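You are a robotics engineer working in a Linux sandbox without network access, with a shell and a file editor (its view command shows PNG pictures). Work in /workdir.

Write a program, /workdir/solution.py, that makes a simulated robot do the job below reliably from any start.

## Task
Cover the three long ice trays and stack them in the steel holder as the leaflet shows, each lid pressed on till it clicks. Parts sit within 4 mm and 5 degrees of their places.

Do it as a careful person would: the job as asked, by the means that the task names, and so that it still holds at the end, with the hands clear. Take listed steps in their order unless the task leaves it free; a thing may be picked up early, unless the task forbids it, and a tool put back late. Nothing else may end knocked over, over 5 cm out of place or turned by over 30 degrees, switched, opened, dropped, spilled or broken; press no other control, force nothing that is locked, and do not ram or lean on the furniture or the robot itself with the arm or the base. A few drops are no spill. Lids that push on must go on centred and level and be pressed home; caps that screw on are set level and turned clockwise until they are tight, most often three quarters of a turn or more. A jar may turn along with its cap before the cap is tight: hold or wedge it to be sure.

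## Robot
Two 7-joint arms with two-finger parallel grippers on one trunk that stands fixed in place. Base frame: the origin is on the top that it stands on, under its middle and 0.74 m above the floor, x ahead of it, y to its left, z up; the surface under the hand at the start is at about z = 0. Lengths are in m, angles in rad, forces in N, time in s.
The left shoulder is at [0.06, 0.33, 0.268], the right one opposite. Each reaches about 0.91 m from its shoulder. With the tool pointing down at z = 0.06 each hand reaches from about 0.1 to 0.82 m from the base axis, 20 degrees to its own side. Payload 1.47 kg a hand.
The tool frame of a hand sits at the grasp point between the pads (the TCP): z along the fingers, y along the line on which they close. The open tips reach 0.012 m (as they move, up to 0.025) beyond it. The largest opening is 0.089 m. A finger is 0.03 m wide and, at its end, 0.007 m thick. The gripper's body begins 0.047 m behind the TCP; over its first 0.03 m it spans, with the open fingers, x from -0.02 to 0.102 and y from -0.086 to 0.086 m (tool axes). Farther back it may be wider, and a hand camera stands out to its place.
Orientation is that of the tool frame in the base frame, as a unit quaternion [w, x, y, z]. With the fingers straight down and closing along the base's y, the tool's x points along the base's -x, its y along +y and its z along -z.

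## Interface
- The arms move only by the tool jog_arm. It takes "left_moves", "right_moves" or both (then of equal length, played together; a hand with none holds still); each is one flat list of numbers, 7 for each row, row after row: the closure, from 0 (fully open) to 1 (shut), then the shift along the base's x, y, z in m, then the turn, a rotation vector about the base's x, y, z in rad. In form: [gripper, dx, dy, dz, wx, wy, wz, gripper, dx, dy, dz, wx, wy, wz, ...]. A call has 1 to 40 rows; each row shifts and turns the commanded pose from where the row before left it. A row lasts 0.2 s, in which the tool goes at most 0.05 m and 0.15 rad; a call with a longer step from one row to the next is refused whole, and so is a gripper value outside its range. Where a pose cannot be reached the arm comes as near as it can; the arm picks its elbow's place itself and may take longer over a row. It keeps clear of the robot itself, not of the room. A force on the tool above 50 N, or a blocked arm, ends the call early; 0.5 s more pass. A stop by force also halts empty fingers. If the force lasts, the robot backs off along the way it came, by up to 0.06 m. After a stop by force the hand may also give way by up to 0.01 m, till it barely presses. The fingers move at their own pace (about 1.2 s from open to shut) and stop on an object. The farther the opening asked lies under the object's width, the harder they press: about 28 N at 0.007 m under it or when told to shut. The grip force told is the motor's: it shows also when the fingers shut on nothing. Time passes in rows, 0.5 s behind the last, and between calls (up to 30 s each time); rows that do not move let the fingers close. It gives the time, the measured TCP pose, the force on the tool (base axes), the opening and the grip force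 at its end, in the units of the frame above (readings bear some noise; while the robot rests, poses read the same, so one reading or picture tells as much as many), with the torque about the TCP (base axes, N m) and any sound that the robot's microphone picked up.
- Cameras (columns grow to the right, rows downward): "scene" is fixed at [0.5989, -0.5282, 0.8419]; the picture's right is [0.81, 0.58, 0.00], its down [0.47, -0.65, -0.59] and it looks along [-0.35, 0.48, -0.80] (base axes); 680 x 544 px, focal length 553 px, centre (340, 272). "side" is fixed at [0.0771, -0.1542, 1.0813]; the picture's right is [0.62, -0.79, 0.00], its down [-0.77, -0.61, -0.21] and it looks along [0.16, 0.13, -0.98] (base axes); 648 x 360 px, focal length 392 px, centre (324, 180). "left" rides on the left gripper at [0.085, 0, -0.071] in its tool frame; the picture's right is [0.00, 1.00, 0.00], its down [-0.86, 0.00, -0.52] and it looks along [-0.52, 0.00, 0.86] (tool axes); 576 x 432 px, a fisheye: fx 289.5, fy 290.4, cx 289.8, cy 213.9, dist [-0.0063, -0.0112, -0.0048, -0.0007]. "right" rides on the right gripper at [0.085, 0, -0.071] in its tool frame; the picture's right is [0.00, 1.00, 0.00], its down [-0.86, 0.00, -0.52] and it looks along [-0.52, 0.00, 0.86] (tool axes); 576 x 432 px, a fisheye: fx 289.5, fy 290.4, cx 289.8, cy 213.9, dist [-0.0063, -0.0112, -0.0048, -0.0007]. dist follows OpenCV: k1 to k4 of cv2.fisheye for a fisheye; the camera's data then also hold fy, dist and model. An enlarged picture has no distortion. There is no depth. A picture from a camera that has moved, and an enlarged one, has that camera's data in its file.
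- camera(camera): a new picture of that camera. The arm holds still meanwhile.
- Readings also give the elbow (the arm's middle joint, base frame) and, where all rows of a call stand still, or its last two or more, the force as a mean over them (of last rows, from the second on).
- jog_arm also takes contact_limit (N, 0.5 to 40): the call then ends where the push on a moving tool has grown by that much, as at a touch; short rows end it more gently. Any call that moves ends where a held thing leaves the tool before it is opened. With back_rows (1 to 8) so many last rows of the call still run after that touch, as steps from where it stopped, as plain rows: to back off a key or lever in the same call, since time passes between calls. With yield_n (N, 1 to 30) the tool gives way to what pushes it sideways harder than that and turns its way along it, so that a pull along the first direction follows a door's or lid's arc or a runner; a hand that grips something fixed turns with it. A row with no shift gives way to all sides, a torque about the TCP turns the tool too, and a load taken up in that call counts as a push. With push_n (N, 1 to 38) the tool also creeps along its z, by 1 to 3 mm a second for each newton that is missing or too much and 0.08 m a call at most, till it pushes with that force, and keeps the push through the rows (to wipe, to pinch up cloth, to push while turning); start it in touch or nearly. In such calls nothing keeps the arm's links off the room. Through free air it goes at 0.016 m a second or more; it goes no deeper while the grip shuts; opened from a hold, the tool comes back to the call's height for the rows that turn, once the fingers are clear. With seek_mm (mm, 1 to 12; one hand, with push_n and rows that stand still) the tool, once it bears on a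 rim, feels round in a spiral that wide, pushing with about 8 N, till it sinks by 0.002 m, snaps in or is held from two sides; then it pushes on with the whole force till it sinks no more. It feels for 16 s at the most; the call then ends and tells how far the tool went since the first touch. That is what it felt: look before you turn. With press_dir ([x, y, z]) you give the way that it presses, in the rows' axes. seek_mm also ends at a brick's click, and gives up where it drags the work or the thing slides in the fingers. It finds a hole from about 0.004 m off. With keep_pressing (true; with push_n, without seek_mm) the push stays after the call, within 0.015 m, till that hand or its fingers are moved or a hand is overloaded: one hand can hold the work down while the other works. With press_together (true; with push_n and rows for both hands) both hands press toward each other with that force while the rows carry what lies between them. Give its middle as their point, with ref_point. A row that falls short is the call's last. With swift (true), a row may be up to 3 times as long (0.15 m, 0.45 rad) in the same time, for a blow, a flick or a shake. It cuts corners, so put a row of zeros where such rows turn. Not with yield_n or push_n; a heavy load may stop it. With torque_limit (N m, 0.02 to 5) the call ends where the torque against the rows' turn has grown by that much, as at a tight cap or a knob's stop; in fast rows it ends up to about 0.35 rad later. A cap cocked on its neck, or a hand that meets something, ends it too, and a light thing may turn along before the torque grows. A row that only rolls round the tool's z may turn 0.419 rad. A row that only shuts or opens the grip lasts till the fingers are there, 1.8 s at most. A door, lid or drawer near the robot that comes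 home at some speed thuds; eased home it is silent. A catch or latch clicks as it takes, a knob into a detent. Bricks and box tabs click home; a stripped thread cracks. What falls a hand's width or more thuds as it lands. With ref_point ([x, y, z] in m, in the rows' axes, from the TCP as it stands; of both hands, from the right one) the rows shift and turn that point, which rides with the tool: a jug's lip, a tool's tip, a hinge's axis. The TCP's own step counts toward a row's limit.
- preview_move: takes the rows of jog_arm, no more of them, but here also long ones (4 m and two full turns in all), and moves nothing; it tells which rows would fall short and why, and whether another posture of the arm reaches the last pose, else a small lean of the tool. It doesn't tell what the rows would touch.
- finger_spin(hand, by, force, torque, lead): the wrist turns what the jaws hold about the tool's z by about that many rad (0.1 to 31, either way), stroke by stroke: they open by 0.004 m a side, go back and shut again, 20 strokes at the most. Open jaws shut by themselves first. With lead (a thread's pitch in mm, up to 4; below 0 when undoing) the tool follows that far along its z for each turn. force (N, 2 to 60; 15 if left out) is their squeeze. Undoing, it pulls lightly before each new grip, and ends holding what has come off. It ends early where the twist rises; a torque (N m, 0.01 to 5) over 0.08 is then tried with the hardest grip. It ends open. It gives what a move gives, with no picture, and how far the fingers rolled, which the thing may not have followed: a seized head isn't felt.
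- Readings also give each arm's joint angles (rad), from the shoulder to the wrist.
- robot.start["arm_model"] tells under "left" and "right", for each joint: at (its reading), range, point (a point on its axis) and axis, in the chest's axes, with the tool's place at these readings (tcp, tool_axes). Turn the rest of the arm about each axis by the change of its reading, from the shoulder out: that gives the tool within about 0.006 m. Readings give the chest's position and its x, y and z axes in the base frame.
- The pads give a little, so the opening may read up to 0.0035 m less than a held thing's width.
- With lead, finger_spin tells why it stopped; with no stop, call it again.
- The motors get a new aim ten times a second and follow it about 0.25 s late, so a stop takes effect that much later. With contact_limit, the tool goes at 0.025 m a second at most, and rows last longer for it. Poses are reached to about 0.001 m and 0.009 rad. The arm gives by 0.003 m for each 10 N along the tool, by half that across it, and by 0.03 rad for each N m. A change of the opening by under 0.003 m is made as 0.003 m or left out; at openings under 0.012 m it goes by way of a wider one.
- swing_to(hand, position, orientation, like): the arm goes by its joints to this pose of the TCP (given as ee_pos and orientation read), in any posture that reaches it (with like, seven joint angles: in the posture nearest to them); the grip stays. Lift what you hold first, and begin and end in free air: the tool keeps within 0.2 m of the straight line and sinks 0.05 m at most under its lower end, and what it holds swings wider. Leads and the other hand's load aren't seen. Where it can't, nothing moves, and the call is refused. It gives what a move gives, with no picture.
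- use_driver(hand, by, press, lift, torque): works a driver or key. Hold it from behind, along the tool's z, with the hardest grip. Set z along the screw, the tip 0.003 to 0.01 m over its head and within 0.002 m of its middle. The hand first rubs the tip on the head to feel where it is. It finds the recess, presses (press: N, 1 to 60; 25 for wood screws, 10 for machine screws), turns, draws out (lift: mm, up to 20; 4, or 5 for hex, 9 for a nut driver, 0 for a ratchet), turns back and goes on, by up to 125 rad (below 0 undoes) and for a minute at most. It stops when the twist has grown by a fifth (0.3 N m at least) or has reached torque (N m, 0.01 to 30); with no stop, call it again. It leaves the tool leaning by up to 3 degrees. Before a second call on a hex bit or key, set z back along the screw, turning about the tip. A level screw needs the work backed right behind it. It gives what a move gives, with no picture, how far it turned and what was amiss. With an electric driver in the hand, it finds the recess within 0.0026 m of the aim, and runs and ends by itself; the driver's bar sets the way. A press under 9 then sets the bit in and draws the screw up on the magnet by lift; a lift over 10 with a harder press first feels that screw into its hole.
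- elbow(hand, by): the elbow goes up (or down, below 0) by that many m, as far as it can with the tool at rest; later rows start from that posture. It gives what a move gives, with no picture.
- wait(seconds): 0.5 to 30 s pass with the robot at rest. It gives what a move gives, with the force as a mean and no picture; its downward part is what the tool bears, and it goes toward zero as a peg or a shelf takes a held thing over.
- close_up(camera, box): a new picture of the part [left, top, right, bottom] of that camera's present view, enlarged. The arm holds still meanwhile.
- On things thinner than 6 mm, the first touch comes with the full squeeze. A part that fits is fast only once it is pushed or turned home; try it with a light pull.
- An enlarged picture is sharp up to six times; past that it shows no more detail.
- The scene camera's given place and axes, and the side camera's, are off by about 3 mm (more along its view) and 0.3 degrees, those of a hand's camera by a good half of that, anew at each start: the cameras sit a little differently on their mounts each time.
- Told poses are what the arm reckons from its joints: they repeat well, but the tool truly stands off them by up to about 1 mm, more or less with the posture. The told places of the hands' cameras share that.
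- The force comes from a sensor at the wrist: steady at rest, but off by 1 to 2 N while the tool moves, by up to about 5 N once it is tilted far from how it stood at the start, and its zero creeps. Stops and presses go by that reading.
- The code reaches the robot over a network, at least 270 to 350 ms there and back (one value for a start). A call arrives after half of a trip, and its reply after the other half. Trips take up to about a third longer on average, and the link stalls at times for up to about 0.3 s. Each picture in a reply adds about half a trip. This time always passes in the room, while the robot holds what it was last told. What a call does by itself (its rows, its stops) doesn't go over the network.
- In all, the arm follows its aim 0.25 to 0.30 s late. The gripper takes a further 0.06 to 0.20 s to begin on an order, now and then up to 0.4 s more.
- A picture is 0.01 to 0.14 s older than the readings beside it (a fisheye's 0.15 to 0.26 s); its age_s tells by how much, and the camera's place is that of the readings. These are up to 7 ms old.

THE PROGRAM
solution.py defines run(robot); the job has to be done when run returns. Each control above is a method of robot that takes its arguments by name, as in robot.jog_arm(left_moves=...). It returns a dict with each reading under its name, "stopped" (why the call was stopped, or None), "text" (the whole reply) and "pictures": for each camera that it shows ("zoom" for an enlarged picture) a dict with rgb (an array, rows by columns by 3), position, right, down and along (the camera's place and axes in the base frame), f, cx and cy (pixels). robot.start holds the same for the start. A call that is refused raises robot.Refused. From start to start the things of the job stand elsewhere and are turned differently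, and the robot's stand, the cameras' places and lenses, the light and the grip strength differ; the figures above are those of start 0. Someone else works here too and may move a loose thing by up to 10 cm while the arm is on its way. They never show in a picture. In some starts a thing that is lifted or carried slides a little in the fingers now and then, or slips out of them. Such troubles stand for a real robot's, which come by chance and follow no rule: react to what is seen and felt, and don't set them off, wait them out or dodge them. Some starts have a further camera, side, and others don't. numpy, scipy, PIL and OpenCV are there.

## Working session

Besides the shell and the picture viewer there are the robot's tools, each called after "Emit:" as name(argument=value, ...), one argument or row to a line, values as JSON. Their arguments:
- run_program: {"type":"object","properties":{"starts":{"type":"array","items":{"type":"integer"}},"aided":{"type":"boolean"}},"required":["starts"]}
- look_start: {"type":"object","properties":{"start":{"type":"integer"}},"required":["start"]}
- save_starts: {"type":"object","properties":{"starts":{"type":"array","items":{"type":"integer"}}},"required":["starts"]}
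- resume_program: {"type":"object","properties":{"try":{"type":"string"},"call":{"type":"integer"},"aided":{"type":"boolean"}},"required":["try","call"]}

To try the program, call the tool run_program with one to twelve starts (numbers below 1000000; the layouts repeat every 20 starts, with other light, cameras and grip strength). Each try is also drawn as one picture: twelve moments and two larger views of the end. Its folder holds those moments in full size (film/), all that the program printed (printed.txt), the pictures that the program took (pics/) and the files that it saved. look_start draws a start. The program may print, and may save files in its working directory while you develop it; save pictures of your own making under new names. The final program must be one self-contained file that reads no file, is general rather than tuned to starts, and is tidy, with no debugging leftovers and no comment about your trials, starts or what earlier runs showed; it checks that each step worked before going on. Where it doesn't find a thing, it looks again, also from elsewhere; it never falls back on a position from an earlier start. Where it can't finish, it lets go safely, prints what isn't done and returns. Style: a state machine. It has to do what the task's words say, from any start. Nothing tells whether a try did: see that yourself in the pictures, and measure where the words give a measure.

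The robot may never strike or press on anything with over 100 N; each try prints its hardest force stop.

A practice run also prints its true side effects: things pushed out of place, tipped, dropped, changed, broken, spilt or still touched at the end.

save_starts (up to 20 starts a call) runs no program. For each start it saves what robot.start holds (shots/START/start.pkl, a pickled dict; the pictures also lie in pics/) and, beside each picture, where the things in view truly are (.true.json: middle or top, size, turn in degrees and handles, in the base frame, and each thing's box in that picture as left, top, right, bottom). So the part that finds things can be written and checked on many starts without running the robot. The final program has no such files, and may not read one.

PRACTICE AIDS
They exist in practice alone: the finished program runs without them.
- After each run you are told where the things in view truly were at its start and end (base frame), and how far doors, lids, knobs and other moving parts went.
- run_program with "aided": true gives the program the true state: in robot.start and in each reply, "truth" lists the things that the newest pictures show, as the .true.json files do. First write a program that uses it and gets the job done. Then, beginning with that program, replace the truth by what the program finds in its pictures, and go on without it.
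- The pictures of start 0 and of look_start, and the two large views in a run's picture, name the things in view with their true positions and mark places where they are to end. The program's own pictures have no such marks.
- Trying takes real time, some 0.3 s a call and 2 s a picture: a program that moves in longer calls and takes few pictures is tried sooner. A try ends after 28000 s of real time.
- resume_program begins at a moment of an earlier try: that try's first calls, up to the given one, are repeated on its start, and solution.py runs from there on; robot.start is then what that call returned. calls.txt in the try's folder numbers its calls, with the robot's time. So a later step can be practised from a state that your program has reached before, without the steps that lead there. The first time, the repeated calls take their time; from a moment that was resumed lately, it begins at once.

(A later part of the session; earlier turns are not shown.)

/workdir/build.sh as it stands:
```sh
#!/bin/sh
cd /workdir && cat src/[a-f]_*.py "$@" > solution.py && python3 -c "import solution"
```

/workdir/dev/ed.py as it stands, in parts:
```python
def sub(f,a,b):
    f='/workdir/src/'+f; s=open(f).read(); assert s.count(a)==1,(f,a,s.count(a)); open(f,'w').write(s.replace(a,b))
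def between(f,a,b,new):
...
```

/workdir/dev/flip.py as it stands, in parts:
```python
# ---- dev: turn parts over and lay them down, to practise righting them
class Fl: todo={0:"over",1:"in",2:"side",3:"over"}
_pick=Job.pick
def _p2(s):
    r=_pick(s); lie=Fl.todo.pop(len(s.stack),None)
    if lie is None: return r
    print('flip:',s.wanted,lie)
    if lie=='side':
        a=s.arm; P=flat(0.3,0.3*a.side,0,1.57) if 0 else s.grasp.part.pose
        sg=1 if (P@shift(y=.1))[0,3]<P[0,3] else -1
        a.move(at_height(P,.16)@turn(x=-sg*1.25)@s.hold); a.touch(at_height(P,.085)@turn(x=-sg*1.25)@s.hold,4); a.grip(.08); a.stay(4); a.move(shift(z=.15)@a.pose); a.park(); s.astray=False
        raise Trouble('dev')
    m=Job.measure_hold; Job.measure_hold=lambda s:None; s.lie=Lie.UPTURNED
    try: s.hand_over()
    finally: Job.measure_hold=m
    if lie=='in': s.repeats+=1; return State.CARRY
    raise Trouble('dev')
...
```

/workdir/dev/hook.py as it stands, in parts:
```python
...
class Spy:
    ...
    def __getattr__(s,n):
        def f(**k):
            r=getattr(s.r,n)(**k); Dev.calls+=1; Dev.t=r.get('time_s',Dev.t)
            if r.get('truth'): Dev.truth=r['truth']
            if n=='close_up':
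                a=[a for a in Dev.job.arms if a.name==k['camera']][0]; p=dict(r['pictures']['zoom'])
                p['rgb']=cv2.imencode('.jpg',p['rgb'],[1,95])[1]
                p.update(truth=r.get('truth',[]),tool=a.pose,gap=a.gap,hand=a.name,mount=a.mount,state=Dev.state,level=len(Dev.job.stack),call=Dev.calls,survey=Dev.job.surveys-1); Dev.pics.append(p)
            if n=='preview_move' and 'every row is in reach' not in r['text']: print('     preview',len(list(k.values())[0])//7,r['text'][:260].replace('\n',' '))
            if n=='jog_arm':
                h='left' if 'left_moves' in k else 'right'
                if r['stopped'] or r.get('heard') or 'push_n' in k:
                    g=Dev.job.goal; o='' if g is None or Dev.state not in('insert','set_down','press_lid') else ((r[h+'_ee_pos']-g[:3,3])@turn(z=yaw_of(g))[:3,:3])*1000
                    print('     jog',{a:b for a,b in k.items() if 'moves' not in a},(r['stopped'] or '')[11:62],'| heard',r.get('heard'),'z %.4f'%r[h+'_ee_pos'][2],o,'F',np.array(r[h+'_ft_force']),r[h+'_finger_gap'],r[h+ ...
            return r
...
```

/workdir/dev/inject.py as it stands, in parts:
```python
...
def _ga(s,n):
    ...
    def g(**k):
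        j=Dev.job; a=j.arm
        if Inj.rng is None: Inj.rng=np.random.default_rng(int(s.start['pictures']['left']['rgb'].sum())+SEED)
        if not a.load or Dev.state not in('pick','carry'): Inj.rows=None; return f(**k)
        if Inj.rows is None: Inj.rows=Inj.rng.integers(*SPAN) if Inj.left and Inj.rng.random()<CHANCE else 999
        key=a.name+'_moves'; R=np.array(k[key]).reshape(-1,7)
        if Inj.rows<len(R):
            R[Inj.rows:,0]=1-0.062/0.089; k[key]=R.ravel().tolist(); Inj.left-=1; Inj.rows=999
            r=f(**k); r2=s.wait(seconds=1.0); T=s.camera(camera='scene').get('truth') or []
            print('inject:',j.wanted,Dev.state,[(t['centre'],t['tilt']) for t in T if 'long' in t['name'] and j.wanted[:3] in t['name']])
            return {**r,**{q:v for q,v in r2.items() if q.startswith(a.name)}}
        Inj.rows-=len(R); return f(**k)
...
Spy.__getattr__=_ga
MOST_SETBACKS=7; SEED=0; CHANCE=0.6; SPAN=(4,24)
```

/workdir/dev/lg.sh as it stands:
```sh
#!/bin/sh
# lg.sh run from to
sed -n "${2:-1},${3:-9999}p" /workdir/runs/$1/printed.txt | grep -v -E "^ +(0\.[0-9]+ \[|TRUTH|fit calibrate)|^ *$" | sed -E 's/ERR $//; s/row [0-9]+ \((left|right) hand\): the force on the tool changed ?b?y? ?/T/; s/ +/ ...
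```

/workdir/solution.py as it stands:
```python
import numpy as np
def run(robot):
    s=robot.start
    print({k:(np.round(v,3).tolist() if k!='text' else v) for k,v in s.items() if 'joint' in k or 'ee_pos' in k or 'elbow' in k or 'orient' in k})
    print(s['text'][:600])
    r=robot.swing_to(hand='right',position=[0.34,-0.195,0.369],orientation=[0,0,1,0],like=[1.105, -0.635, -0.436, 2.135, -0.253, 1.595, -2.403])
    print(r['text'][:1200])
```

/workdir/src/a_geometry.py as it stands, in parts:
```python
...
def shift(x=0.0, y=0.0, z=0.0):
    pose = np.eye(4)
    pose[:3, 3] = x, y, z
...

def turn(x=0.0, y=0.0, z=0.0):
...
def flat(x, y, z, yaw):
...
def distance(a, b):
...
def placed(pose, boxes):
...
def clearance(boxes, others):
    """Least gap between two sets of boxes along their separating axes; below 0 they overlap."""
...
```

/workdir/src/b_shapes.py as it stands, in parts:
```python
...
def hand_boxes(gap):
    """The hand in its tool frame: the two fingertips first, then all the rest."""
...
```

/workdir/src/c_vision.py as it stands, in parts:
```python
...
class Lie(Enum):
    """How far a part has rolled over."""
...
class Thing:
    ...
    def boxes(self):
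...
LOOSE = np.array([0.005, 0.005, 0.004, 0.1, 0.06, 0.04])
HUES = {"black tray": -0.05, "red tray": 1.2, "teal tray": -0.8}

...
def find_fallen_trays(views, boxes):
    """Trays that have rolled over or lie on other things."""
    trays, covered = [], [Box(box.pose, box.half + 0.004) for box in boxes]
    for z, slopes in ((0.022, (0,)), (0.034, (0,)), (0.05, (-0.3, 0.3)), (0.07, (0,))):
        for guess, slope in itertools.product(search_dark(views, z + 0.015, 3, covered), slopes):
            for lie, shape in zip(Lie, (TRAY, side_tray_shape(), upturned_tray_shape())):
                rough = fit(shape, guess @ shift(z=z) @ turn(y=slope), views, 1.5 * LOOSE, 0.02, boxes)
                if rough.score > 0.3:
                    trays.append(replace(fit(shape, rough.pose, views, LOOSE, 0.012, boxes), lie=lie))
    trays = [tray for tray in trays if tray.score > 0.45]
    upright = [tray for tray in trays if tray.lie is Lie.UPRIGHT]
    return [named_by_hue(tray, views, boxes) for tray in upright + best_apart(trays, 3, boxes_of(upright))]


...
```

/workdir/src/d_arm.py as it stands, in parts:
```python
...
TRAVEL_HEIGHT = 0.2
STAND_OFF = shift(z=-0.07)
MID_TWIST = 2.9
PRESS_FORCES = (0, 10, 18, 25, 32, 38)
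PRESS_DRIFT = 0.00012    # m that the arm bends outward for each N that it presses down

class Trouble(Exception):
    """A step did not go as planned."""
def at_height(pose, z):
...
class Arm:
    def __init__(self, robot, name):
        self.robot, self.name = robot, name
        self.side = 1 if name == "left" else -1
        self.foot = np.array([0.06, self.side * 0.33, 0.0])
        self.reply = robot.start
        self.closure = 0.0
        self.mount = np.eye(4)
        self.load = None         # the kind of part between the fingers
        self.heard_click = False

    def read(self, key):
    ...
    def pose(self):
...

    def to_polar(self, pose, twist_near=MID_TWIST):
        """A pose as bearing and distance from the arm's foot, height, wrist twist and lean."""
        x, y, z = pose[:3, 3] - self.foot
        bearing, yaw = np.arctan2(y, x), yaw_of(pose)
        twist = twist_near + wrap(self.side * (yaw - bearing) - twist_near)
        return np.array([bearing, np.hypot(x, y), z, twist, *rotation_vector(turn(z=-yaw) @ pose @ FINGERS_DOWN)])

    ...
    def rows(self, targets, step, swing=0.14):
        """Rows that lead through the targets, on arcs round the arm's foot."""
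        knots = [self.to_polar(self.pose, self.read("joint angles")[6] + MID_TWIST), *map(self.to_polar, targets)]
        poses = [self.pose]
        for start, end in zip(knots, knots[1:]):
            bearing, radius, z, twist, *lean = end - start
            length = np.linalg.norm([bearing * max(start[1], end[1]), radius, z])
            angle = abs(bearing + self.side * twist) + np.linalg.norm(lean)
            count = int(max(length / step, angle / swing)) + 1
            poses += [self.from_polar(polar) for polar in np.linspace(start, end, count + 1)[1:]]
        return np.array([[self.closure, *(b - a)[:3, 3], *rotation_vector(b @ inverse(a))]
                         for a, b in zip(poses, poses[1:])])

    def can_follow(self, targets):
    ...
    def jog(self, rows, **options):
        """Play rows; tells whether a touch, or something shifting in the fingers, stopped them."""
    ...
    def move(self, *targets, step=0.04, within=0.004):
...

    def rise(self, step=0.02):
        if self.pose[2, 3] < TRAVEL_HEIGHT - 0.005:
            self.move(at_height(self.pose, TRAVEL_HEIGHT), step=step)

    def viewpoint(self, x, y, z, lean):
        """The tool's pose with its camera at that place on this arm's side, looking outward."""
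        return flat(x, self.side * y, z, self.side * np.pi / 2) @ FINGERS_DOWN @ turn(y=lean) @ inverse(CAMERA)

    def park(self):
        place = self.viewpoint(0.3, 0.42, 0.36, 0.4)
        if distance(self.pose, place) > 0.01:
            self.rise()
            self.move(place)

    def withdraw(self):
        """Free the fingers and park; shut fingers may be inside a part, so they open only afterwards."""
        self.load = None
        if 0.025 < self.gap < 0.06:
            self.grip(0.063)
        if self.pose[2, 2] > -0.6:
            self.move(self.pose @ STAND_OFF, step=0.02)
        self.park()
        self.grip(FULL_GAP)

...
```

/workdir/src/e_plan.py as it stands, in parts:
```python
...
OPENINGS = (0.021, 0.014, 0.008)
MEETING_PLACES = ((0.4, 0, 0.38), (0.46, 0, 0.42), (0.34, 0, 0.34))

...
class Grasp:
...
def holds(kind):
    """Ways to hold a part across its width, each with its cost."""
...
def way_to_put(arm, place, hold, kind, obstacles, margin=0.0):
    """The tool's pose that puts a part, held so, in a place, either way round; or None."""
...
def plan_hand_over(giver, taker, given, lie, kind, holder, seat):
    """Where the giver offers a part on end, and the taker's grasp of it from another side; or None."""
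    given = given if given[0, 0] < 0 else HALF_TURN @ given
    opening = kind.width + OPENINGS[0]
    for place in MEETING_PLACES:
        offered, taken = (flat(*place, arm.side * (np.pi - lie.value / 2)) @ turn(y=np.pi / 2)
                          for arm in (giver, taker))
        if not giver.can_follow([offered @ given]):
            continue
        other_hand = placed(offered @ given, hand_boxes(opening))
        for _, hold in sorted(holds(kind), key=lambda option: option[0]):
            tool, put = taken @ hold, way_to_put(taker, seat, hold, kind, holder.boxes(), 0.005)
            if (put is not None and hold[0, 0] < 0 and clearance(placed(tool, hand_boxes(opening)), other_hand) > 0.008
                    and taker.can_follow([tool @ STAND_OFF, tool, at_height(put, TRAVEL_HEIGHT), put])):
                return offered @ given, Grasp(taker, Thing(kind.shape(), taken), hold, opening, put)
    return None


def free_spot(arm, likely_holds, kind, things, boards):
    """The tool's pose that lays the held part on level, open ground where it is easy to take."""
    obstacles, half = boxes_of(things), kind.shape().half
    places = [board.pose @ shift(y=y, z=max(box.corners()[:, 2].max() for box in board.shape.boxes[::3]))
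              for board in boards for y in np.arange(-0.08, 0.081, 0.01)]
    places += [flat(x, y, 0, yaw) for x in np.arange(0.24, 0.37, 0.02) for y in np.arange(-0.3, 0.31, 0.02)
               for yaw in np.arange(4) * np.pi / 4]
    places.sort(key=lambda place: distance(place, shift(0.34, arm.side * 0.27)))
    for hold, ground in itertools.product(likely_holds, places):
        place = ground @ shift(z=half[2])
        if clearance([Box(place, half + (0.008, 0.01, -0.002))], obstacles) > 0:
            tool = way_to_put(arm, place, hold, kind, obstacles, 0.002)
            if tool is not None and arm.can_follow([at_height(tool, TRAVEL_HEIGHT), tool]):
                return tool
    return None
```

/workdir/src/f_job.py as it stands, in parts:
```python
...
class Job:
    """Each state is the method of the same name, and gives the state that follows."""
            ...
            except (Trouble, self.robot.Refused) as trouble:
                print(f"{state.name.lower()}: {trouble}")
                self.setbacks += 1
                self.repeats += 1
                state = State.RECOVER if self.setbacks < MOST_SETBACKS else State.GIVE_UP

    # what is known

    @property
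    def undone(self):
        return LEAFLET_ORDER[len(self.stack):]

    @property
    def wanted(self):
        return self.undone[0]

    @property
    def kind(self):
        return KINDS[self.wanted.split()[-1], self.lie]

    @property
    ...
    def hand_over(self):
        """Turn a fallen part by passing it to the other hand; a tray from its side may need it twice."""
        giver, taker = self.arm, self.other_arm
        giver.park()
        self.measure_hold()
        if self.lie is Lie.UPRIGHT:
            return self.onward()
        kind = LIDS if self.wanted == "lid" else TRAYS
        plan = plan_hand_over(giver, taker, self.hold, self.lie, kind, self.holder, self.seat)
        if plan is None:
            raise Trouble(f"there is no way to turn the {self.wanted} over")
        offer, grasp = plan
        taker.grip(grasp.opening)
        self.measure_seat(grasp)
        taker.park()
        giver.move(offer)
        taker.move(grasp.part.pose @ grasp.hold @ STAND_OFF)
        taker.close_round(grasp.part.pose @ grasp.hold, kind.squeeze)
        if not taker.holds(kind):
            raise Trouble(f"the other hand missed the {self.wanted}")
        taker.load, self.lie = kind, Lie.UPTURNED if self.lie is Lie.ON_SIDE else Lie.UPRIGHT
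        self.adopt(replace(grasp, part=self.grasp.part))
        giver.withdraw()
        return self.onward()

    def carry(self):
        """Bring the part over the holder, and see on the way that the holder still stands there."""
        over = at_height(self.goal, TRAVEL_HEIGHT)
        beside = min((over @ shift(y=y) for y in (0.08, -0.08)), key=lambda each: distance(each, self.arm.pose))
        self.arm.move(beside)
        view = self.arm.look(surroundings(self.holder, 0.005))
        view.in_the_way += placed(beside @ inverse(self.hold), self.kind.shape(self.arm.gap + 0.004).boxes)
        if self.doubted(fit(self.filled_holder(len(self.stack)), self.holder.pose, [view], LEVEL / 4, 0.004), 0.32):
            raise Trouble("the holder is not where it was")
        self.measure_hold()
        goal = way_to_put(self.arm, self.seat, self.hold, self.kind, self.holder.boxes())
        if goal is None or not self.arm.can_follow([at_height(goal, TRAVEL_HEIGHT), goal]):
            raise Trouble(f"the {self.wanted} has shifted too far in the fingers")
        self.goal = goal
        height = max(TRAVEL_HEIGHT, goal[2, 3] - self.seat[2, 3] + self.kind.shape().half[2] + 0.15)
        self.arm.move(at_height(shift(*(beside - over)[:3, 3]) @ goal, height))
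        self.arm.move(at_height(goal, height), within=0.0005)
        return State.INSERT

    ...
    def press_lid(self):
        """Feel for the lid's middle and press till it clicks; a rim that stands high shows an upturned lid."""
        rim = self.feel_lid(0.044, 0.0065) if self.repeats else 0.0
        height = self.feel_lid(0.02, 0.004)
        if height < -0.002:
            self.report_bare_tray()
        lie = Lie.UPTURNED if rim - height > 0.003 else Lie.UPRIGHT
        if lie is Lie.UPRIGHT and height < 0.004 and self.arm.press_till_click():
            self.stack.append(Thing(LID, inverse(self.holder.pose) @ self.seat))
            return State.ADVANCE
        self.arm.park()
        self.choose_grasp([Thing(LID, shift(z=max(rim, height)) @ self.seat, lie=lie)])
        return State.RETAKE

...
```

```bash
cd /workdir/dev; python3 - <<'E'
from ed import *
a='d_arm.py'
between(a,'    def park(self)','    def withdraw','''    def park(self):
        """Go to the resting place; an arm that has lost its usual posture swings back into it."""
        place = self.viewpoint(0.3, 0.42, 0.36, 0.4)
        if distance(self.pose, place) > 0.01:
            self.rise()
            if self.can_follow([place]):
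                self.move(place)
            else:
                self.jog(self.rows([at_height(self.pose, 0.33)], 0.04))
        if distance(self.pose, place) > 0.01 or np.abs(self.joints - self.usual_joints).max() > 1.5:
            *xyz, w = Rotation.from_matrix(place[:3, :3]).as_quat().tolist()
            self.reply = self.robot.swing_to(hand=self.name, position=place[:3, 3].tolist(), orientation=[w, *xyz],
                                             like=self.usual_joints.tolist())

''')
sub(a,'''    def to_polar(''','''    @property
    def joints(self):
        return self.read("joint angles")

    def to_polar(''')
sub(a,'self.read("joint angles")[6]','self.joints[6]')
sub(a,'''        self.closure = 0.0
''','''        self.usual_joints = self.joints
        self.closure = 0.0
''')
sub(a,'np.abs(self.joints - self.usual_joints).max() > 1.5','np.abs(self.joints - self.usual_joints)[:6].max() > 1.5')
sub('e_plan.py','''and taker.can_follow([tool @ STAND_OFF, tool, at_height(put, TRAVEL_HEIGHT), put])):''','''and taker.can_follow([tool @ STAND_OFF, tool])
                    and taker.can_follow([at_height(put, TRAVEL_HEIGHT), put])):''')
sub('f_job.py','''        giver.withdraw()
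''','''        giver.withdraw()
        taker.park()
''')
sub('f_job.py','if self.repeats else 0.0','if self.setbacks or self.retakes else 0.0')
E
cat >> hook.py <<'E'
_park=Arm.park
def _park2(s):
    d=distance(s.pose,s.viewpoint(0.3, 0.42, 0.36, 0.4)); _park(s)
    if d>.01: print('     parked',s.name,s.joints)
Arm.park=_park2
E
sed -i "s|            if n=='jog_arm':|            if n=='swing_to': print('     SWING',k['hand'],r['stopped'])\n            if n=='jog_arm' and 'short' in r['text']: print('     short',[l[:150] for l in r['text'].split('\\\\n') if 'short' in l],Dev.job.arm.joints)\n&|" hook.py
python3 - <<'E'
s=open('flip.py').read()
i=s.index("        a=s.arm;"); j=s.index("        raise Trouble('dev')")
s=s[:i]+'''        a=s.arm; a.park(); m=Job.measure_hold; Job.measure_hold=lambda s:None; s.lie=Lie.ON_SIDE; h=Arm.holds
        Arm.holds=lambda s,k:.03<s.gap<.05
        try: s.hand_over()
        finally: Job.measure_hold=m; Arm.holds=h
        s.lie=Lie.ON_SIDE; s.arm.load=s.kind
'''+s[j:]
s=s.replace('{0:"over",1:"in",2:"side",3:"over"}','{0:"side",2:"side",4:"side",5:"over"}')
open('flip.py','w').write(s)
E
cd ..; ./build.sh dev/hook.py dev/flip.py
```

```text
(no output)
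```

Emit:
run_program(
  starts=[55,48,51],
  aided=true,
)

```text
start 55: the program ran to its end; ended at 1513 s after 900 calls; force stops 0; side effects: none; picture: runs/025_start55/film.png
truly, at the start (base frame, m): steel freezer holder middle [0.283, 0.057, 0.065], turned -150.0 degrees; long black ice tray middle [0.328, 0.298, 0.028], turned -91.0 degrees; long red ice tray middle [0.411, 0.296, 0.028], turned -91.0 degrees; long teal ice tray middle [0.245, 0.299, 0.028], turned -91.0 degrees; long milky lid middle [0.214, -0.277, 0.018], turned 132.0 degrees; long milky lid middle [0.35, -0.225, 0.022], turned -96.0 degrees; long milky lid middle [0.433, -0.234, 0.022], turned -96.0 degrees; blue lid board middle [0.35, -0.225, 0.008], turned -96.0 degrees; ice tray leaflet middle [0.602, 0.083, 0.133], turned -90.0 degrees; blue tray board middle [0.328, 0.298, 0.006], turned -91.0 degrees
truly, at the end (base frame, m): steel freezer holder middle [0.283, 0.057, 0.065], turned -150.0 degrees; long black ice tray middle [0.284, 0.057, 0.028], turned -150.0 degrees; long red ice tray middle [0.284, 0.058, 0.071], turned -150.0 degrees; long teal ice tray middle [0.284, 0.058, 0.113], turned 30.0 degrees; long milky lid middle [0.284, 0.058, 0.132], turned 30.0 degrees; long milky lid middle [0.284, 0.058, 0.089], turned -150.0 degrees; long milky lid middle [0.284, 0.057, 0.047], turned -150.0 degrees; blue tray board middle [0.328, 0.298, 0.006], turned -91.0 degrees; blue lid board middle [0.35, -0.225, 0.008], turned -96.0 degrees

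start 48: the program ran to its end; ended at 1134 s after 650 calls; force stops 0; side effects: none; picture: runs/025_start48/film.png
truly, at the start (base frame, m): steel freezer holder middle [0.353, -0.082, 0.065], turned 30.0 degrees; long black ice tray middle [0.329, 0.246, 0.028], turned -103.0 degrees; long red ice tray middle [0.41, 0.228, 0.028], turned -103.0 degrees; long teal ice tray middle [0.248, 0.264, 0.028], turned -103.0 degrees; long milky lid middle [0.246, -0.318, 0.022], turned -107.0 degrees; long milky lid middle [0.325, -0.342, 0.022], turned -107.0 degrees; long milky lid middle [0.405, -0.366, 0.022], turned -107.0 degrees; ice tray leaflet middle [0.61, -0.124, 0.133], turned -92.0 degrees; blue tray board middle [0.329, 0.246, 0.006], turned -103.0 degrees
truly, at the end (base frame, m): steel freezer holder middle [0.353, -0.082, 0.065], turned 30.0 degrees; long black ice tray middle [0.354, -0.082, 0.028], turned -150.0 degrees; long red ice tray middle [0.354, -0.082, 0.071], turned -150.0 degrees; long teal ice tray middle [0.32, -0.337, 0.039], turned -106.0 degrees; long milky lid middle [0.246, -0.318, 0.022], turned -107.0 degrees; long milky lid middle [0.354, -0.082, 0.047], turned -150.0 degrees; long milky lid middle [0.354, -0.082, 0.089], turned -150.0 degrees; blue lid board middle [0.325, -0.342, 0.008], turned -107.0 degrees; blue tray board middle [0.329, 0.246, 0.006], turned -103.0 degrees; ice tray leaflet middle [0.61, -0.124, 0.133], turned -92.0 degrees

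start 51: the program ran to its end; ended at 1415 s after 804 calls; force stops 0; side effects: none; picture: runs/025_start51/film.png
truly, at the start (base frame, m): steel freezer holder middle [0.31, -0.024, 0.065], turned 134.0 degrees; long black ice tray middle [0.349, 0.222, 0.028], turned -91.0 degrees; long red ice tray middle [0.432, 0.221, 0.028], turned -91.0 degrees; long teal ice tray middle [0.266, 0.223, 0.028], turned -91.0 degrees; long milky lid middle [0.227, -0.466, 0.02], turned 122.0 degrees; long milky lid middle [0.319, -0.361, 0.022], turned -81.0 degrees; long milky lid middle [0.439, -0.407, 0.019], turned 84.0 degrees; blue lid board middle [0.319, -0.361, 0.008], turned -81.0 degrees; ice tray leaflet middle [0.6, -0.103, 0.133], turned -88.0 degrees; blue tray board middle [0.349, 0.222, 0.006], turned -91.0 degrees
truly, at the end (base frame, m): steel freezer holder middle [0.31, -0.024, 0.065], turned 134.0 degrees; long black ice tray middle [0.311, -0.024, 0.028], turned -46.0 degrees; long red ice tray middle [0.312, -0.024, 0.071], turned -46.0 degrees; long teal ice tray middle [0.312, -0.023, 0.113], turned -46.0 degrees; long milky lid middle [0.312, -0.023, 0.132], turned -46.0 degrees; long milky lid middle [0.311, -0.024, 0.047], turned -46.0 degrees; long milky lid middle [0.312, -0.024, 0.089], turned 134.0 degrees; blue lid board middle [0.319, -0.361, 0.008], turned -81.0 degrees; blue tray board middle [0.349, 0.222, 0.006], turned -91.0 degrees
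```

```bash
cd /workdir; for s in 55 48 51; do dev/lg.sh 025_start$s 1 999 150 | grep -E "^[a-z_]+: |ON_SIDE 0|UPTURNED 0|SWING|short|hand_over|RESULT|FINAL" | grep -v -E "pick: dev" | head -40; done; grep -h parked runs/025_start55/printed.txt | sort | uniq -c | sort -k3,3 -k1,1nr | awk 'NR%3==0'
```

```text
flip: black tray side
[102s call 71] hand_over 0
 preview 5 left hand would fall short: row 5 (row 5: joint 6 at its end (1 is at the shoulder); short by 0.022 m and 0.052 rad; another posture of the
pick: there is no way to turn the black tray over
flip: red tray side
[361s call 229] hand_over 2
 red tray ON_SIDE 0.65 [ 411.2 -242.3 40.6] [-2.4 0.5 1.6 0.4 0.5 90. ]
[531s call 325] hand_over 2
[577s call 347] hand_over 2
flip: teal tray side
[737s call 436] hand_over 4
 teal tray ON_SIDE 0.59 [ 342.7 -223.4 42.3] [-0. -2.7 3.3 0.3 8.4 90. ]
approach: the teal tray is not where it was
 teal tray ON_SIDE 0.64 [ 340.8 -225.3 37.6] [-2.2 -1.1 -1.4 0.5 3.8 90. ]
[1002s call 590] hand_over 4
[1045s call 612] hand_over 4
flip: lid over
[1106s call 646] hand_over 5
approach: the lid is not where it was
[1406s call 841] hand_over 5
FINAL [(-0.9, 0.5, 28, 0, 0), (-0.9, 0.5, 47, 0, 0), (-1.4, -0.4, 71, 0, 0), (-1.4, -0.4, 89, 0, 0), (-1.4, -0.4, 113, 0, 0), (-1.4, -0.4, 132, 0, 0)]
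RESULT 6 setbacks 6 cpu 183
 SWING right None
flip: black tray side
[116s call 74] hand_over 0
 preview 5 left hand would fall short: row 5 (row 5: joint 6 at its end (1 is at the shoulder); short by 0.022 m and 0.052 rad; another posture of the
pick: there is no way to turn the black tray over
 SWING right None
 short ['left hand out of reach, approached as far as the arm can: row 3 (row 3: the arm would meet the other arm; short by 0.003 m and 0.0 rad)'] [ 1
 short ['left hand out of reach, approached as far as the arm can: row 1 (row 1: the arm would meet the other arm; short by 0.003 m and 0.0 rad)'] [ 1
 short ['left hand out of reach, approached as far as the arm can: row 1 (row 1: the arm would meet the other arm; short by 0.003 m and 0.0 rad)'] [ 1
pick: the part slipped out of the fingers
flip: red tray side
[496s call 305] hand_over 2
 red tray ON_SIDE 0.61 [ 312.6 -345.2 37.2] [ 0.7 0.6 -1.8 0.5 0.6 90. ]
[660s call 396] hand_over 2
 SWING right None
[715s call 419] hand_over 2
flip: teal tray side
[870s call 503] hand_over 4
 SWING left None
 SWING right None
 teal tray ON_SIDE 0.62 [ 317.4 -336. 37.2] [ 1.3 -1. -1.8 0.2 4.2 90. ]
[1054s call 600] hand_over 4
 short ['left hand out of reach, approached as far as the arm can: row 1 (row 1: joint 5 at its end (1 is at the shoulder); short by 0.002 m and 0.14 
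 short ['left hand out of reach, approached as far as the arm can: row 1 (row 1: joint 5 at its end (1 is at the shoulder); short by 0.002 m and 0.14 
hand_over: the other hand missed the teal tray
 short ['left hand out of reach, approached as far as the arm can: row 3 (row 3: joint 4, 5, 7 at its end (1 is at the shoulder); short by 0.006 m and
 short ['left hand out of reach, approached as far as the arm can: row 1 (row 1: joint 4, 5, 7 at its end (1 is at the shoulder); short by 0.001 m and
 short ['left hand out of reach, approached as far as the arm can: row 1 (row 1: joint 4, 5, 7 at its end (1 is at the shoulder); short by 0.001 m and
 short ['left hand out of reach, approached as far as the arm can: row 1 (row 1: joint 4, 5, 7 at its end (1 is at the shoulder); short by 0.001 m and
 short ['left hand out of reach, approached as far as the arm can: row 1 (row 1: joint 4, 5, 7 at its end (1 is at the shoulder); short by 0.001 m and
 short ['left hand out of reach, approached as far as the arm can: row 1 (row 1: joint 4, 5, 7 at its end (1 is at the shoulder); short by 0.001 m and
 short ['left hand out of reach, approached as far as the arm can: row 1 (row 1: joint 4, 5, 7 at its end (1 is at the shoulder); short by 0.001 m and
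recover: the left arm fell short
 short ['left hand out of reach, approached as far as the arm can: row 1 (row 1: joint 4, 5, 7 at its end (1 is at the shoulder); short by 0.002 m and
 short ['left hand out of reach, approached as far as the arm can: row 1 (row 1: joint 4, 5, 7 at its end (1 is at the shoulder); short by 0.002 m and
 short ['left hand out of reach, approached as far as the arm can: row 1 (row 1: joint 4, 5, 7 at its end (1 is at the shoulder); short by 0.002 m and
 short ['left hand out of reach, approached as far as the arm can: row 1 (row 1: joint 4, 5, 7 at its end (1 is at the shoulder); short by 0.002 m and
 short ['left hand out of reach, approached as far as the arm can: row 1 (row 1: joint 4, 5, 7 at its end (1 is at the shoulder); short by 0.002 m and
 short ['left hand out of reach, approached as far as the arm can: row 1 (row 1: joint 4, 5, 7 at its end (1 is at the shoulder); short by 0.002 m and
 short ['left hand out of reach, approached as far as the arm can: row 1 (row 1: joint 4, 5, 7 at its end (1 is at the shoulder); short by 0.002 m and
 SWING right None
flip: black tray side
[113s call 75] hand_over 0
 preview 5 left hand would fall short: row 5 (row 5: joint 6 at its end (1 is at the shoulder); short by 0.023 m and 0.07 rad; another posture of the 
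pick: there is no way to turn the black tray over
 SWING right None
 SWING right None
flip: red tray side
[384s call 234] hand_over 2
 red tray ON_SIDE 0.60 [ 301.4 -201.6 23.6] [ 1.4 -2.6 -0.4 0.5 2.2 90. ]
approach: the red tray is not where it was
 red tray ON_SIDE 0.56 [ 371.9 -164.4 23.8] [ 1.9 -1.4 -0.2 -0.2 0.2 90. ]
[656s call 388] hand_over 2
 SWING right None
 SWING right None
[724s call 413] hand_over 2
flip: teal tray side
 SWING left None
[903s call 513] hand_over 4
 SWING left None
 teal tray ON_SIDE 0.62 [ 301.4 -199.7 23.5] [ 1.4 -2.7 -0.5 -0.1 1.7 90. ]
[1082s call 609] hand_over 4
 preview 5 left hand would fall short: row 5 (row 5: joint 5 at its end (1 is at the shoulder); short by 0.059 m and 0.017 rad; another posture of the
[1129s call 632] hand_over 4
flip: lid over
[1187s call 664] hand_over 5
pick: the other hand missed the lid
 SWING right None
 preview 18 right hand would fall short: row 7, 8, 9, 10, 11, 12, 13, 14, 15, 16, 17, 18 (row 7: the arm would meet the robot's body; short by 0.034 m
 preview 18 right hand would fall short: row 6, 7, 8, 9, 10, 11, 12, 13, 14, 15, 16, 17, 18 (row 6: the arm would meet the robot's body; short by 0.00
 preview 18 right hand would fall short: row 6, 7, 8, 9, 10, 11, 12, 13, 14, 15, 16, 17, 18 (row 6: the arm would meet the robot's body; short by 0.00
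 preview 18 right hand would fall short: row 7, 8, 9, 10, 11, 12, 13, 14, 15, 16, 17, 18 (row 7: the arm would meet the robot's body; short by 0.034 m
 preview 18 right hand would fall short: row 6, 7, 8, 9, 10, 11, 12, 13, 14, 15, 16, 17, 18 (row 6: the arm would meet the robot's body; short by 0.00
 preview 17 right hand would fall short: row 6, 7, 8, 9, 10, 11, 12, 13, 14, 15, 16, 17 (row 6: the arm would meet the robot's body; short by 0.032 m 
 preview 18 right hand would fall short: row 6, 7, 8, 9, 10, 11, 12, 13, 14, 15, 16, 17, 18 (row 6: the arm would meet the robot's body; short by 0.00
 preview 18 right hand would fall short: row 7, 8, 9, 10, 11, 12, 13, 14, 15, 16, 17, 18 (row 7: the arm would meet the robot's body; short by 0.034 m
 preview 17 right hand would fall short: row 5, 6, 7, 8, 9, 10, 11, 12, 13, 14, 15, 16, 17 (row 5: the arm would meet the robot's body; short by 0.006
 preview 18 right hand would fall short: row 6, 7, 8, 9, 10, 11, 12, 13, 14, 15, 16, 17, 18 (row 6: the arm would meet the robot's body; short by 0.00
 preview 17 right hand would fall short: row 6, 7, 8, 9, 10, 11, 12, 13, 14, 15, 16, 17 (row 6: the arm would meet the robot's body; short by 0.032 m 
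FINAL [(-0.7, -0.7, 28, 0, 0), (-0.7, -0.7, 47, 0, 0), (-1.4, -1.4, 71, 0, 0), (-1.4, -1.4, 89, 0, 0), (-0.7, -2.1, 113, 0, 0), (-0.7, -2.1, 132, 0, 0
      3      parked left [ 0.8 -1.3 -1.   2.3 -0.6  1.7 -1.4]
      2      parked left [ 1.  -1.6 -0.9  2.3 -0.7  1.9 -1.2]
      1      parked left [ 0.7 -1.2 -1.   2.4 -0.5  1.7 -1.4]
      1      parked left [ 0.8 -1.3 -1.   2.3 -0.5  1.7 -1.4]
      1      parked left [ 1.  -1.6 -0.9  2.3 -0.7  1.9 -1.1]
      4      parked right [ 0.8 -1.4 -1.   2.3 -0.6  1.8 -1.3]
      2      parked right [ 1.  -1.6 -0.9  2.3 -0.7  1.9 -1.2]
      1      parked right [ 0.6 -1.  -1.   2.4 -0.4  1.6 -1.6]
      1      parked right [ 0.8 -1.3 -1.   2.4 -0.6  1.7 -1.4]
      1      parked right [ 1.  -1.6 -0.9  2.3 -0.7  1.9 -1.1]
```

```bash
cd /workdir; cat > dev/x4.py <<'E'


def run(robot):
    np.set_printoptions(suppress=True,linewidth=200,precision=1)
    a=Arm(robot,'left'); b=Arm(robot,'right'); b.park(); a.park()
    C=[('v180',flat(*p,np.pi/2)@turn(y=np.pi/2)) for p in((.4,0,.38),(.52,0,.42),(.6,0,.45))]
    C+=[('v90back',flat(*p,np.pi/4)@turn(y=np.pi/2)) for p in((.3,0,.42),(.38,0,.45))]
    C+=[('h180',flat(*p,0)@turn(x=-np.pi/2)@f) for p in((.4,0,.38),(.52,0,.42)) for f in(shift(),HALF_TURN)]
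    C+=[('h90',flat(*p,0)@turn(x=-np.pi/4)@f) for p in((.38,0,.28),) for f in(shift(),HALF_TURN)]
    for n,P in C:
      for lean in (0,.35):
        T=P@shift(z=.012)@FINGERS_DOWN@turn(y=lean); J=[]
        R=a.rows([T@STAND_OFF,T],.04)
        for i in range(0,len(R),5): a.jog(R[i:i+5]); J.append(a.joints)
        J=np.array(J); print(n,P[:3,3]*100,lean,'miss %.3f'%distance(a.pose,T),J[-1],'min j6 %.1f'%J[:,5].min(),'max j5 %.1f'%np.abs(J[:,4]).max(),'elbow',a.read('elbow')*100,end=' ')
        a.park(); print(a.joints[3:])
E
./build.sh dev/x4.py
```

```text
(no output)
```

Emit:
run_program(
  starts=[49],
  aided=true,
)

```text
start 49: the program ran to its end; ended at 317 s after 145 calls; force stops 0; side effects: none; picture: runs/026_start49/film.png
truly, at the start (base frame, m): steel freezer holder middle [0.36, 0.051, 0.065], turned 174.0 degrees; long black ice tray middle [0.314, 0.273, 0.028], turned -90.0 degrees; long red ice tray middle [0.397, 0.272, 0.028], turned -90.0 degrees; long teal ice tray middle [0.231, 0.273, 0.028], turned -90.0 degrees; long milky lid middle [0.266, -0.31, 0.019], turned -92.0 degrees; long milky lid middle [0.375, -0.199, 0.017], turned 84.0 degrees; long milky lid middle [0.456, -0.323, 0.022], turned -92.0 degrees; blue lid board middle [0.373, -0.32, 0.008], turned -92.0 degrees; blue tray board middle [0.314, 0.273, 0.006], turned -90.0 degrees; ice tray leaflet middle [0.624, -0.048, 0.133], turned -90.0 degrees
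truly, at the end (base frame, m): steel freezer holder middle [0.36, 0.051, 0.065], turned 174.0 degrees; long black ice tray middle [0.314, 0.273, 0.028], turned -90.0 degrees; long red ice tray middle [0.397, 0.272, 0.028], turned -90.0 degrees; long teal ice tray middle [0.231, 0.273, 0.028], turned -90.0 degrees; long milky lid middle [0.266, -0.31, 0.019], turned -92.0 degrees; long milky lid middle [0.375, -0.199, 0.017], turned 84.0 degrees; long milky lid middle [0.456, -0.323, 0.022], turned -92.0 degrees; blue lid board middle [0.373, -0.32, 0.008], turned -92.0 degrees; blue tray board middle [0.314, 0.273, 0.006], turned -90.0 degrees
 -0.2  1.5 -1.9]
v180 [60.  0. 45.] 0 miss 0.002 [ 2.3 -0.7 -1.7  1.7  1.   0.9 -1.8] min j6 0.9 max j5 1.0 elbow [23.1 45.  48. ] [ 2.4 -0.1  1.5 -1.9]
v180 [60.  0. 45.] 0.35 miss 0.000 [ 2.3 -1.  -1.7  1.8  1.2  0.9 -2.2] min j6 0.9 max j5 1.2 elbow [26.5 47.8 42.6] [ 2.4 -0.1  1.5 -1.9]
v90back [30.  0. 42.] 0 miss 0.000 [ 1.9 -0.4 -1.5  2.1  1.1  1.7 -2. ] min j6 1.7 max j5 1.1 elbow [14.6 41.  54.2] [ 2.4 -0.2  1.5 -1.9]
v90back [30.  0. 42.] 0.35 miss 0.001 [ 2.1 -0.8 -1.6  2.2  1.1  1.5 -2.1] min j6 1.5 max j5 1.1 elbow [21.6 48.5 46.9] [ 2.4 -0.2  1.5 -1.9]
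v90back [38.  0. 45.] 0 miss 0.001 [ 2.3 -0.8 -1.6  1.8  0.8  1.5 -1.8] min j6 1.5 max j5 0.8 elbow [23.3 44.9 47.9] [ 2.4 -0.2  1.5 -1.8]
v90back [38.  0. 45.] 0.35 miss 0.001 [ 2.3 -1.  -1.6  1.9  0.9  1.5 -1.9] min j6 1.5 max j5 0.9 elbow [26.3 48.  42.5] [ 2.4 -0.2  1.5 -1.8]
h180 [40.  0. 38.] 0 miss 0.001 [ 1.9 -1.5 -1.3  2.6 -0.2  0.2 -2.7] min j6 0.2 max j5 0.2 elbow [21.  58.5 30.4] [ 2.4 -0.3  1.5 -1.8]
h180 [40.  0. 38.] 0.35 miss 0.001 [ 2.1 -1.6 -1.3  2.3 -0.1  0.7 -2.8] min j6 0.7 max j5 0.3 elbow [24.4 56.4 27.6] [ 2.4 -0.3  1.5 -1.7]
h180 [40.  0. 38.] 0 miss 0.001 [ 1.  -0.4 -0.7  2.5  1.6  1.1 -0.7] min j6 1.1 max j5 1.6 elbow [ 4.9 40.9 55.5] [ 2.4 -0.3  1.5 -1.8]
h180 [40.  0. 38.] 0.35 miss 0.002 [ 0.8 -0.6 -0.2  2.6  2.1  0.8 -0.8] min j6 0.8 max j5 2.1 elbow [-1.1 41.6 54.4] [ 2.4 -0.2  1.5 -1.8]
h180 [52.  0. 42.] 0 miss 0.000 [ 2.1 -1.5 -1.3  2.2 -0.2  0.4 -2.7] min j6 0.4 max j5 0.2 elbow [26.1 54.5 31.4] [ 2.4 -0.3  1.5 -1.7]
h180 [52.  0. 42.] 0.35 miss 0.001 [ 2.3 -1.5 -1.3  1.8 -0.1  0.9 -2.8] min j6 0.9 max j5 0.3 elbow [30.  50.5 29.4] [ 2.4 -0.3  1.5 -1.7]
h180 [52.  0. 42.] 0 miss 0.003 [ 1.9 -0.3 -1.6  2.   1.4  1.1 -0.5] min j6 1.1 max j5 1.4 elbow [14.4 39.8 54.5] [ 2.4 -0.2  1.5 -1.9]
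h180 [52.  0. 42.] 0.35 miss 0.000 [ 0.9 -0.2 -0.5  2.3  1.9  0.9 -0.7] min j6 0.9 max j5 1.9 elbow [ 6.9 35.6 56.4] [ 2.4 -0.2  1.5 -1.8]
h90 [38.  0. 28.] 0 miss 0.001 [ 1.7 -0.7 -1.   2.5  0.1  0.6 -2.5] min j6 0.6 max j5 0.2 elbow [11.8 49.3 51. ] [ 2.4 -0.2  1.5 -1.8]
h90 [38.  0. 28.] 0.35 miss 0.001 [ 2.  -0.7 -1.3  2.2  0.2  1.  -2.7] min j6 1.0 max j5 0.2 elbow [17.4 47.4 50.2] [ 2.4 -0.2  1.5 -1.8]
h90 [38.  0. 28.] 0 miss 0.001 [ 0.7 -0.4 -0.1  2.4  0.9  0.8 -0. ] min j6 0.8 max j5 0.9 elbow [ 2.4 36.7 56.1] [ 2.4 -0.2  1.5 -1.9]
h90 [38.  0. 28.] 0.35 miss 0.002 [ 0.6 -0.5  0.2  2.6  1.1  0.4  0. ] min j6 0.4 max j5 1.1 elbow [-2.6 37.2 55. ] [ 2.4 -0.1  1.5 -2. ]
```

```bash
cd /workdir; head -4 runs/026_start49/printed.txt; grep -n -B12 "the other hand missed the lid" runs/025_start51/printed.txt | cut -c1-170 | tail -9;  grep -n -B9 "pick: the part slipped" runs/025_start48/printed.txt | cut -c1-200; grep -h -B2 "approach: the .* not where" runs/025_*/printed.txt | cut -c1-150 | grep fit; grep -h "grasp.*ON_SIDE" runs/025_*/printed.txt
```

```text
v180 [40.  0. 38.] 0 miss 0.001 [ 1.3 -0.5 -0.9  2.5  1.5  0.9 -2.2] min j6 0.9 max j5 1.5 elbow [ 7.3 45.7 53.7] [ 2.4 -0.2  1.5 -1.9]
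v180 [40.  0. 38.] 0.35 miss 0.001 [ 1.8 -0.8 -1.4  2.5  1.6  1.  -2.6] min j6 1.0 max j5 1.6 elbow [15.2 52.2 47.6] [ 2.4 -0.2  1.5 -1.9]
v180 [52.  0. 42.] 0 miss 0.001 [ 1.9 -0.5 -1.5  2.1  1.3  0.9 -2. ] min j6 0.9 max j5 1.3 elbow [16.2 44.5 52.3] [ 2.4 -0.2  1.5 -1.9]
v180 [52.  0. 42.] 0.35 miss 0.001 [ 2.1 -0.9 -1.5  2.1  1.4  0.9 -2.4] min j6 0.9 max j5 1.4 elbow [22.3 50.8 44.2] [ 2.4 -0.2  1.5 -1.9]
259-[1166s call 656] approach 5
260-     fit approach 0.61 moved [ 3.3 -0.9 -0.1  0.  -0.  -0.1] ERR [1.  0.  0.7 0.5 3.9 4. ]
261-[1177s call 659] pick 5
262-flip: lid over
263-[1187s call 664] hand_over 5
264-     parked right [ 0.5 -1.  -0.9  2.4 -0.3  1.5 -1.7]
265-     fit measure_tray 0.80 moved [-0.1 -0.2 -0.1  0.  -0.1  0.3] ERR [-0.3  1.2 -0.1  0.2  0.1  0. ]
266-     parked left [ 0.6 -1.1 -1.   2.4 -0.4  1.6 -1.5]
267:pick: the other hand missed the lid
94-[366s call 220] advance 2
95-     parked right [-0.8 -0.5 -0.   2.4  0.3  1.5 -2.4]
96-[374s call 224] plan 2
97-     grasp left off [ -0.1   0.  -10. ] lean 0.20 open 0.069 True UPRIGHT strain 0.00
98-[376s call 226] sight_holder 2
99-[381s call 228] approach 2
100-     fit approach 0.95 moved [-0.2 -0.1  0.   0.  -0.  -0.1] ERR [-0.3 -1.1  0.2  0.4  0.   0. ]
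101-[390s call 231] pick 2
102-     jog {} row 5 (left hand): the held thing left the tool; th | heard None z 0.1296  F [-0.5  0.  -0.7] 0.0029 1.5
103:pick: the part slipped out of the fingers
     fit approach 0.10 moved [ 0.  -0.6 -0.   0.  -0.   0.8] ERR [-69.9 -36.8  -0.4  -0.7   2.2  90. ]
     fit approach 0.39 moved [-0.7  0.6 -0.1 -0.  -0.  -0.1] ERR [-0.7 -2.1  3.1  0.2  8.4 90. ]
     fit approach 0.43 moved [-0.5  0.2 -0.1 -0.   0.  -0. ] ERR [  0.4   0.4  -2.5  -0.4   0.4 180. ]
     grasp right off [-30.   0.  12.] lean -0.00 open 0.061 True ON_SIDE strain 0.00
     grasp right off [-30.   0.  12.] lean -0.00 open 0.061 True ON_SIDE strain 0.00
     grasp right off [-30.   0.  12.] lean -0.00 open 0.061 True ON_SIDE strain 0.00
     grasp right off [-30.   0.  12.] lean -0.00 open 0.061 True ON_SIDE strain 0.00
     grasp right off [-30.   0.  12.] lean -0.00 open 0.061 True ON_SIDE strain 0.00
     grasp right off [-30.   0.  12.] lean -0.00 open 0.061 True ON_SIDE strain 0.00
     grasp right off [-30.   0.  12.] lean -0.00 open 0.061 True ON_SIDE strain 0.00
     grasp right off [-30.   0.  12.] lean -0.00 open 0.061 True ON_SIDE strain 0.00
```

```bash
cd /workdir; sed -n 268,270p runs/025_start51/printed.txt; cat > solution.py <<'E'
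import numpy as np
def run(robot):
    p=lambda s:print({k:np.round(v,4).tolist() for k,v in s.items() if 'gap' in k or 'force' in k},s.get('stopped'))
    p(robot.start); p(robot.wait(seconds=1))
    p(robot.jog_arm(right_moves=[1-.063/.089,0,0,0,0,0,0]*2))
E
```

```text
[1220s call 678] recover 5
     parked left [ 0.6 -1.1 -1.   2.4 -0.4  1.6 -1.6]
[1230s call 683] set_aside 5
```

Emit:
resume_program(
  try="025_start51",
  call=678,
)

```text
start 51: the program ran to its end; ended at 1224 s after 2 calls; force stops 0; side effects: stack lid1 is still touched; picture: runs/027_start51/film.png
truly, at the start (base frame, m): steel freezer holder middle [0.31, -0.024, 0.065], turned 134.0 degrees; long black ice tray middle [0.349, 0.222, 0.028], turned -91.0 degrees; long red ice tray middle [0.432, 0.221, 0.028], turned -91.0 degrees; long teal ice tray middle [0.266, 0.223, 0.028], turned -91.0 degrees; long milky lid middle [0.227, -0.466, 0.02], turned 122.0 degrees; long milky lid middle [0.319, -0.361, 0.022], turned -81.0 degrees; long milky lid middle [0.439, -0.407, 0.019], turned 84.0 degrees; blue lid board middle [0.319, -0.361, 0.008], turned -81.0 degrees; ice tray leaflet middle [0.6, -0.103, 0.133], turned -88.0 degrees; blue tray board middle [0.349, 0.222, 0.006], turned -91.0 degrees
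truly, at the end (base frame, m): steel freezer holder middle [0.31, -0.024, 0.065], turned 134.0 degrees; long black ice tray middle [0.311, -0.024, 0.028], turned -46.0 degrees; long red ice tray middle [0.311, -0.024, 0.071], turned -46.0 degrees; long teal ice tray middle [0.311, -0.024, 0.113], turned -46.0 degrees; long milky lid middle [0.4, 0.001, 0.379], turned -93.0 degrees; long milky lid middle [0.311, -0.024, 0.047], turned -46.0 degrees; long milky lid middle [0.311, -0.024, 0.089], turned 134.0 degrees; ice tray leaflet middle [0.6, -0.103, 0.133], turned -88.0 degrees; blue tray board middle [0.349, 0.222, 0.006], turned -91.0 degrees
{'left_ft_force': [0.8, -0.7, 0.0], 'left_mean force': [0.26, -0.56, 0.24], 'left_finger_gap': 0.0384, 'left_grasp_force': 0.8, 'right_ft_force': [-1.0, 3.5, 1.3], 'right_mean force': [-0.54, 3.35, 1.2], 'right_finger_gap': 0.0384, 'right_grasp_force': 1.5} None
{'left_ft_force': [1.3, -0.5, 0.0], 'left_mean force': [1.16, -0.56, 0.13], 'left_finger_gap': 0.0384, 'left_grasp_force': 0.7, 'right_ft_force': [-1.6, 3.6, 1.4], 'right_mean force': [-1.5, 3.42, 1.27], 'right_finger_gap': 0.0384, 'right_grasp_force': 1.0} None
{'left_ft_force': [-0.7, -0.5, 0.1], 'left_mean force': [-0.08, -0.6, -0.01], 'left_finger_gap': 0.0388, 'left_grasp_force': 2.1, 'right_ft_force': [-0.1, 3.5, 1.4], 'right_mean force': [-0.37, 3.45, 1.35], 'right_finger_gap': 0.0632, 'right_grasp_force': 0.0} None
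```

```bash
cd /workdir/dev; python3 - <<'E'
from ed import *
a='d_arm.py'
sub(a,'        self.usual_joints = self.joints\n','')
sub(a,'np.abs(self.joints - self.usual_joints)[:6].max() > 1.5','np.abs(self.joints - PARKED_JOINTS)[4:].max() > 1.4')
sub(a,'self.usual_joints.tolist()','list(PARKED_JOINTS)')
sub(a,'an arm that has lost its usual posture swings back into it','an arm whose wrist has flipped swings back into its usual posture')
sub(a,'MID_TWIST = 2.9\n','MID_TWIST = 2.9\nPARKED_JOINTS = (0.7, -1.2, -1.0, 2.35, -0.5, 1.65, -1.45)\n')
sub(a,'self.move(self.pose @ STAND_OFF, step=0.02)','self.jog(self.rows([self.pose @ STAND_OFF], 0.02))')
between(a,'    def rise(self','    def viewpoint','''    def rise(self, step=0.02):
        above = at_height(self.pose, TRAVEL_HEIGHT)
        for _ in range(5):
            if self.pose[2, 3] > TRAVEL_HEIGHT - 0.005:
                return
            self.jog(self.rows([above], step))
        raise Trouble(f"the {self.name} hand does not come up")

''')
e='e_plan.py'
sub(e,'MEETING_PLACES = ((0.4, 0, 0.38), (0.46, 0, 0.42), (0.34, 0, 0.34))','MEETING_PLACES = {Lie.ON_SIDE: (0.33, 0, 0.45), Lie.UPTURNED: (0.47, 0, 0.43)}')
between(e,'''    opening = kind.width + OPENINGS[0]
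    for place in MEETING''','def free_spot','''    offered, taken = (flat(*MEETING_PLACES[lie], arm.side * lie.value / 2) @ turn(y=np.pi / 2) for arm in (giver, taker))
    if not giver.can_follow([offered @ given]):
        return None
    opening = kind.width + OPENINGS[0]
    hand = hand_boxes(opening)
    for _, hold in sorted(holds(kind), key=lambda option: option[0]):
        tool, put = taken @ hold, way_to_put(taker, seat, hold, kind, holder.boxes(), 0.005)
        if put is None or hold[0, 0] > 0 or clearance(placed(tool, hand), placed(offered @ given, hand)) < 0.008:
            continue
        if taker.can_follow([tool @ STAND_OFF, tool]) and taker.can_follow([at_height(put, TRAVEL_HEIGHT), put]):
            return offered @ given, Grasp(taker, Thing(kind.shape(), taken), hold, opening, put)
    return None


''')
f='f_job.py'
sub(f,'grasp.hold, kind.squeeze)','grasp.hold, 0.92 * kind.squeeze)')
sub(f,'''        beside = min((over @ shift(y=y) for y in (0.08, -0.08)), key=lambda each: distance(each, self.arm.pose))
''','''        beside = min((over @ shift(y=y) for y in (0.08, -0.08)),
                     key=lambda each: (not self.arm.can_follow([each]), distance(each, self.arm.pose)))
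''')
c='c_vision.py'
sub(c,'views, 1.5 * LOOSE, 0.02, boxes)','views, 1.5 * FALLEN, 0.02, boxes)')
sub(c,'rough.pose, views, LOOSE,','rough.pose, views, FALLEN,')
sub(c,'HUES = {','FALLEN = np.array([0.005, 0.005, 0.005, 0.02, 0.07, 0.04])\nHUES = {')
s=open('inject.py').read()
s=s.replace("not in('pick','carry')","not in('pick','carry','insert')").replace('CHANCE=0.6; SPAN=(4,24)','CHANCE=0.45; SPAN=(5,30)').replace('MOST_SETBACKS=7','MOST_SETBACKS=8').replace('left=3','left=4')
open('inject.py','w').write(s)
E
cat > sum.sh <<'E'
#!/bin/sh
for d in /workdir/runs/$1_start*; do echo "== $(basename $d) $(grep RESULT $d/printed.txt)"; grep -n -E "^[a-z_]+: |Traceback|Error|passed its|set_aside|centre_tray|hand_over|retake|SWING|heard pop|Not done" $d/printed.txt | grep -v "slipped out.*$3XX" | sed -E 's/\[[0-9]+s call //; s/the part slipped out of the fingers/SLIP/' | cut -c1-130 | head -${2:-8} | tr '\n' '|'; echo; done
E
cd ..; ./build.sh dev/hook.py dev/inject.py
```

```text
(no output)
```

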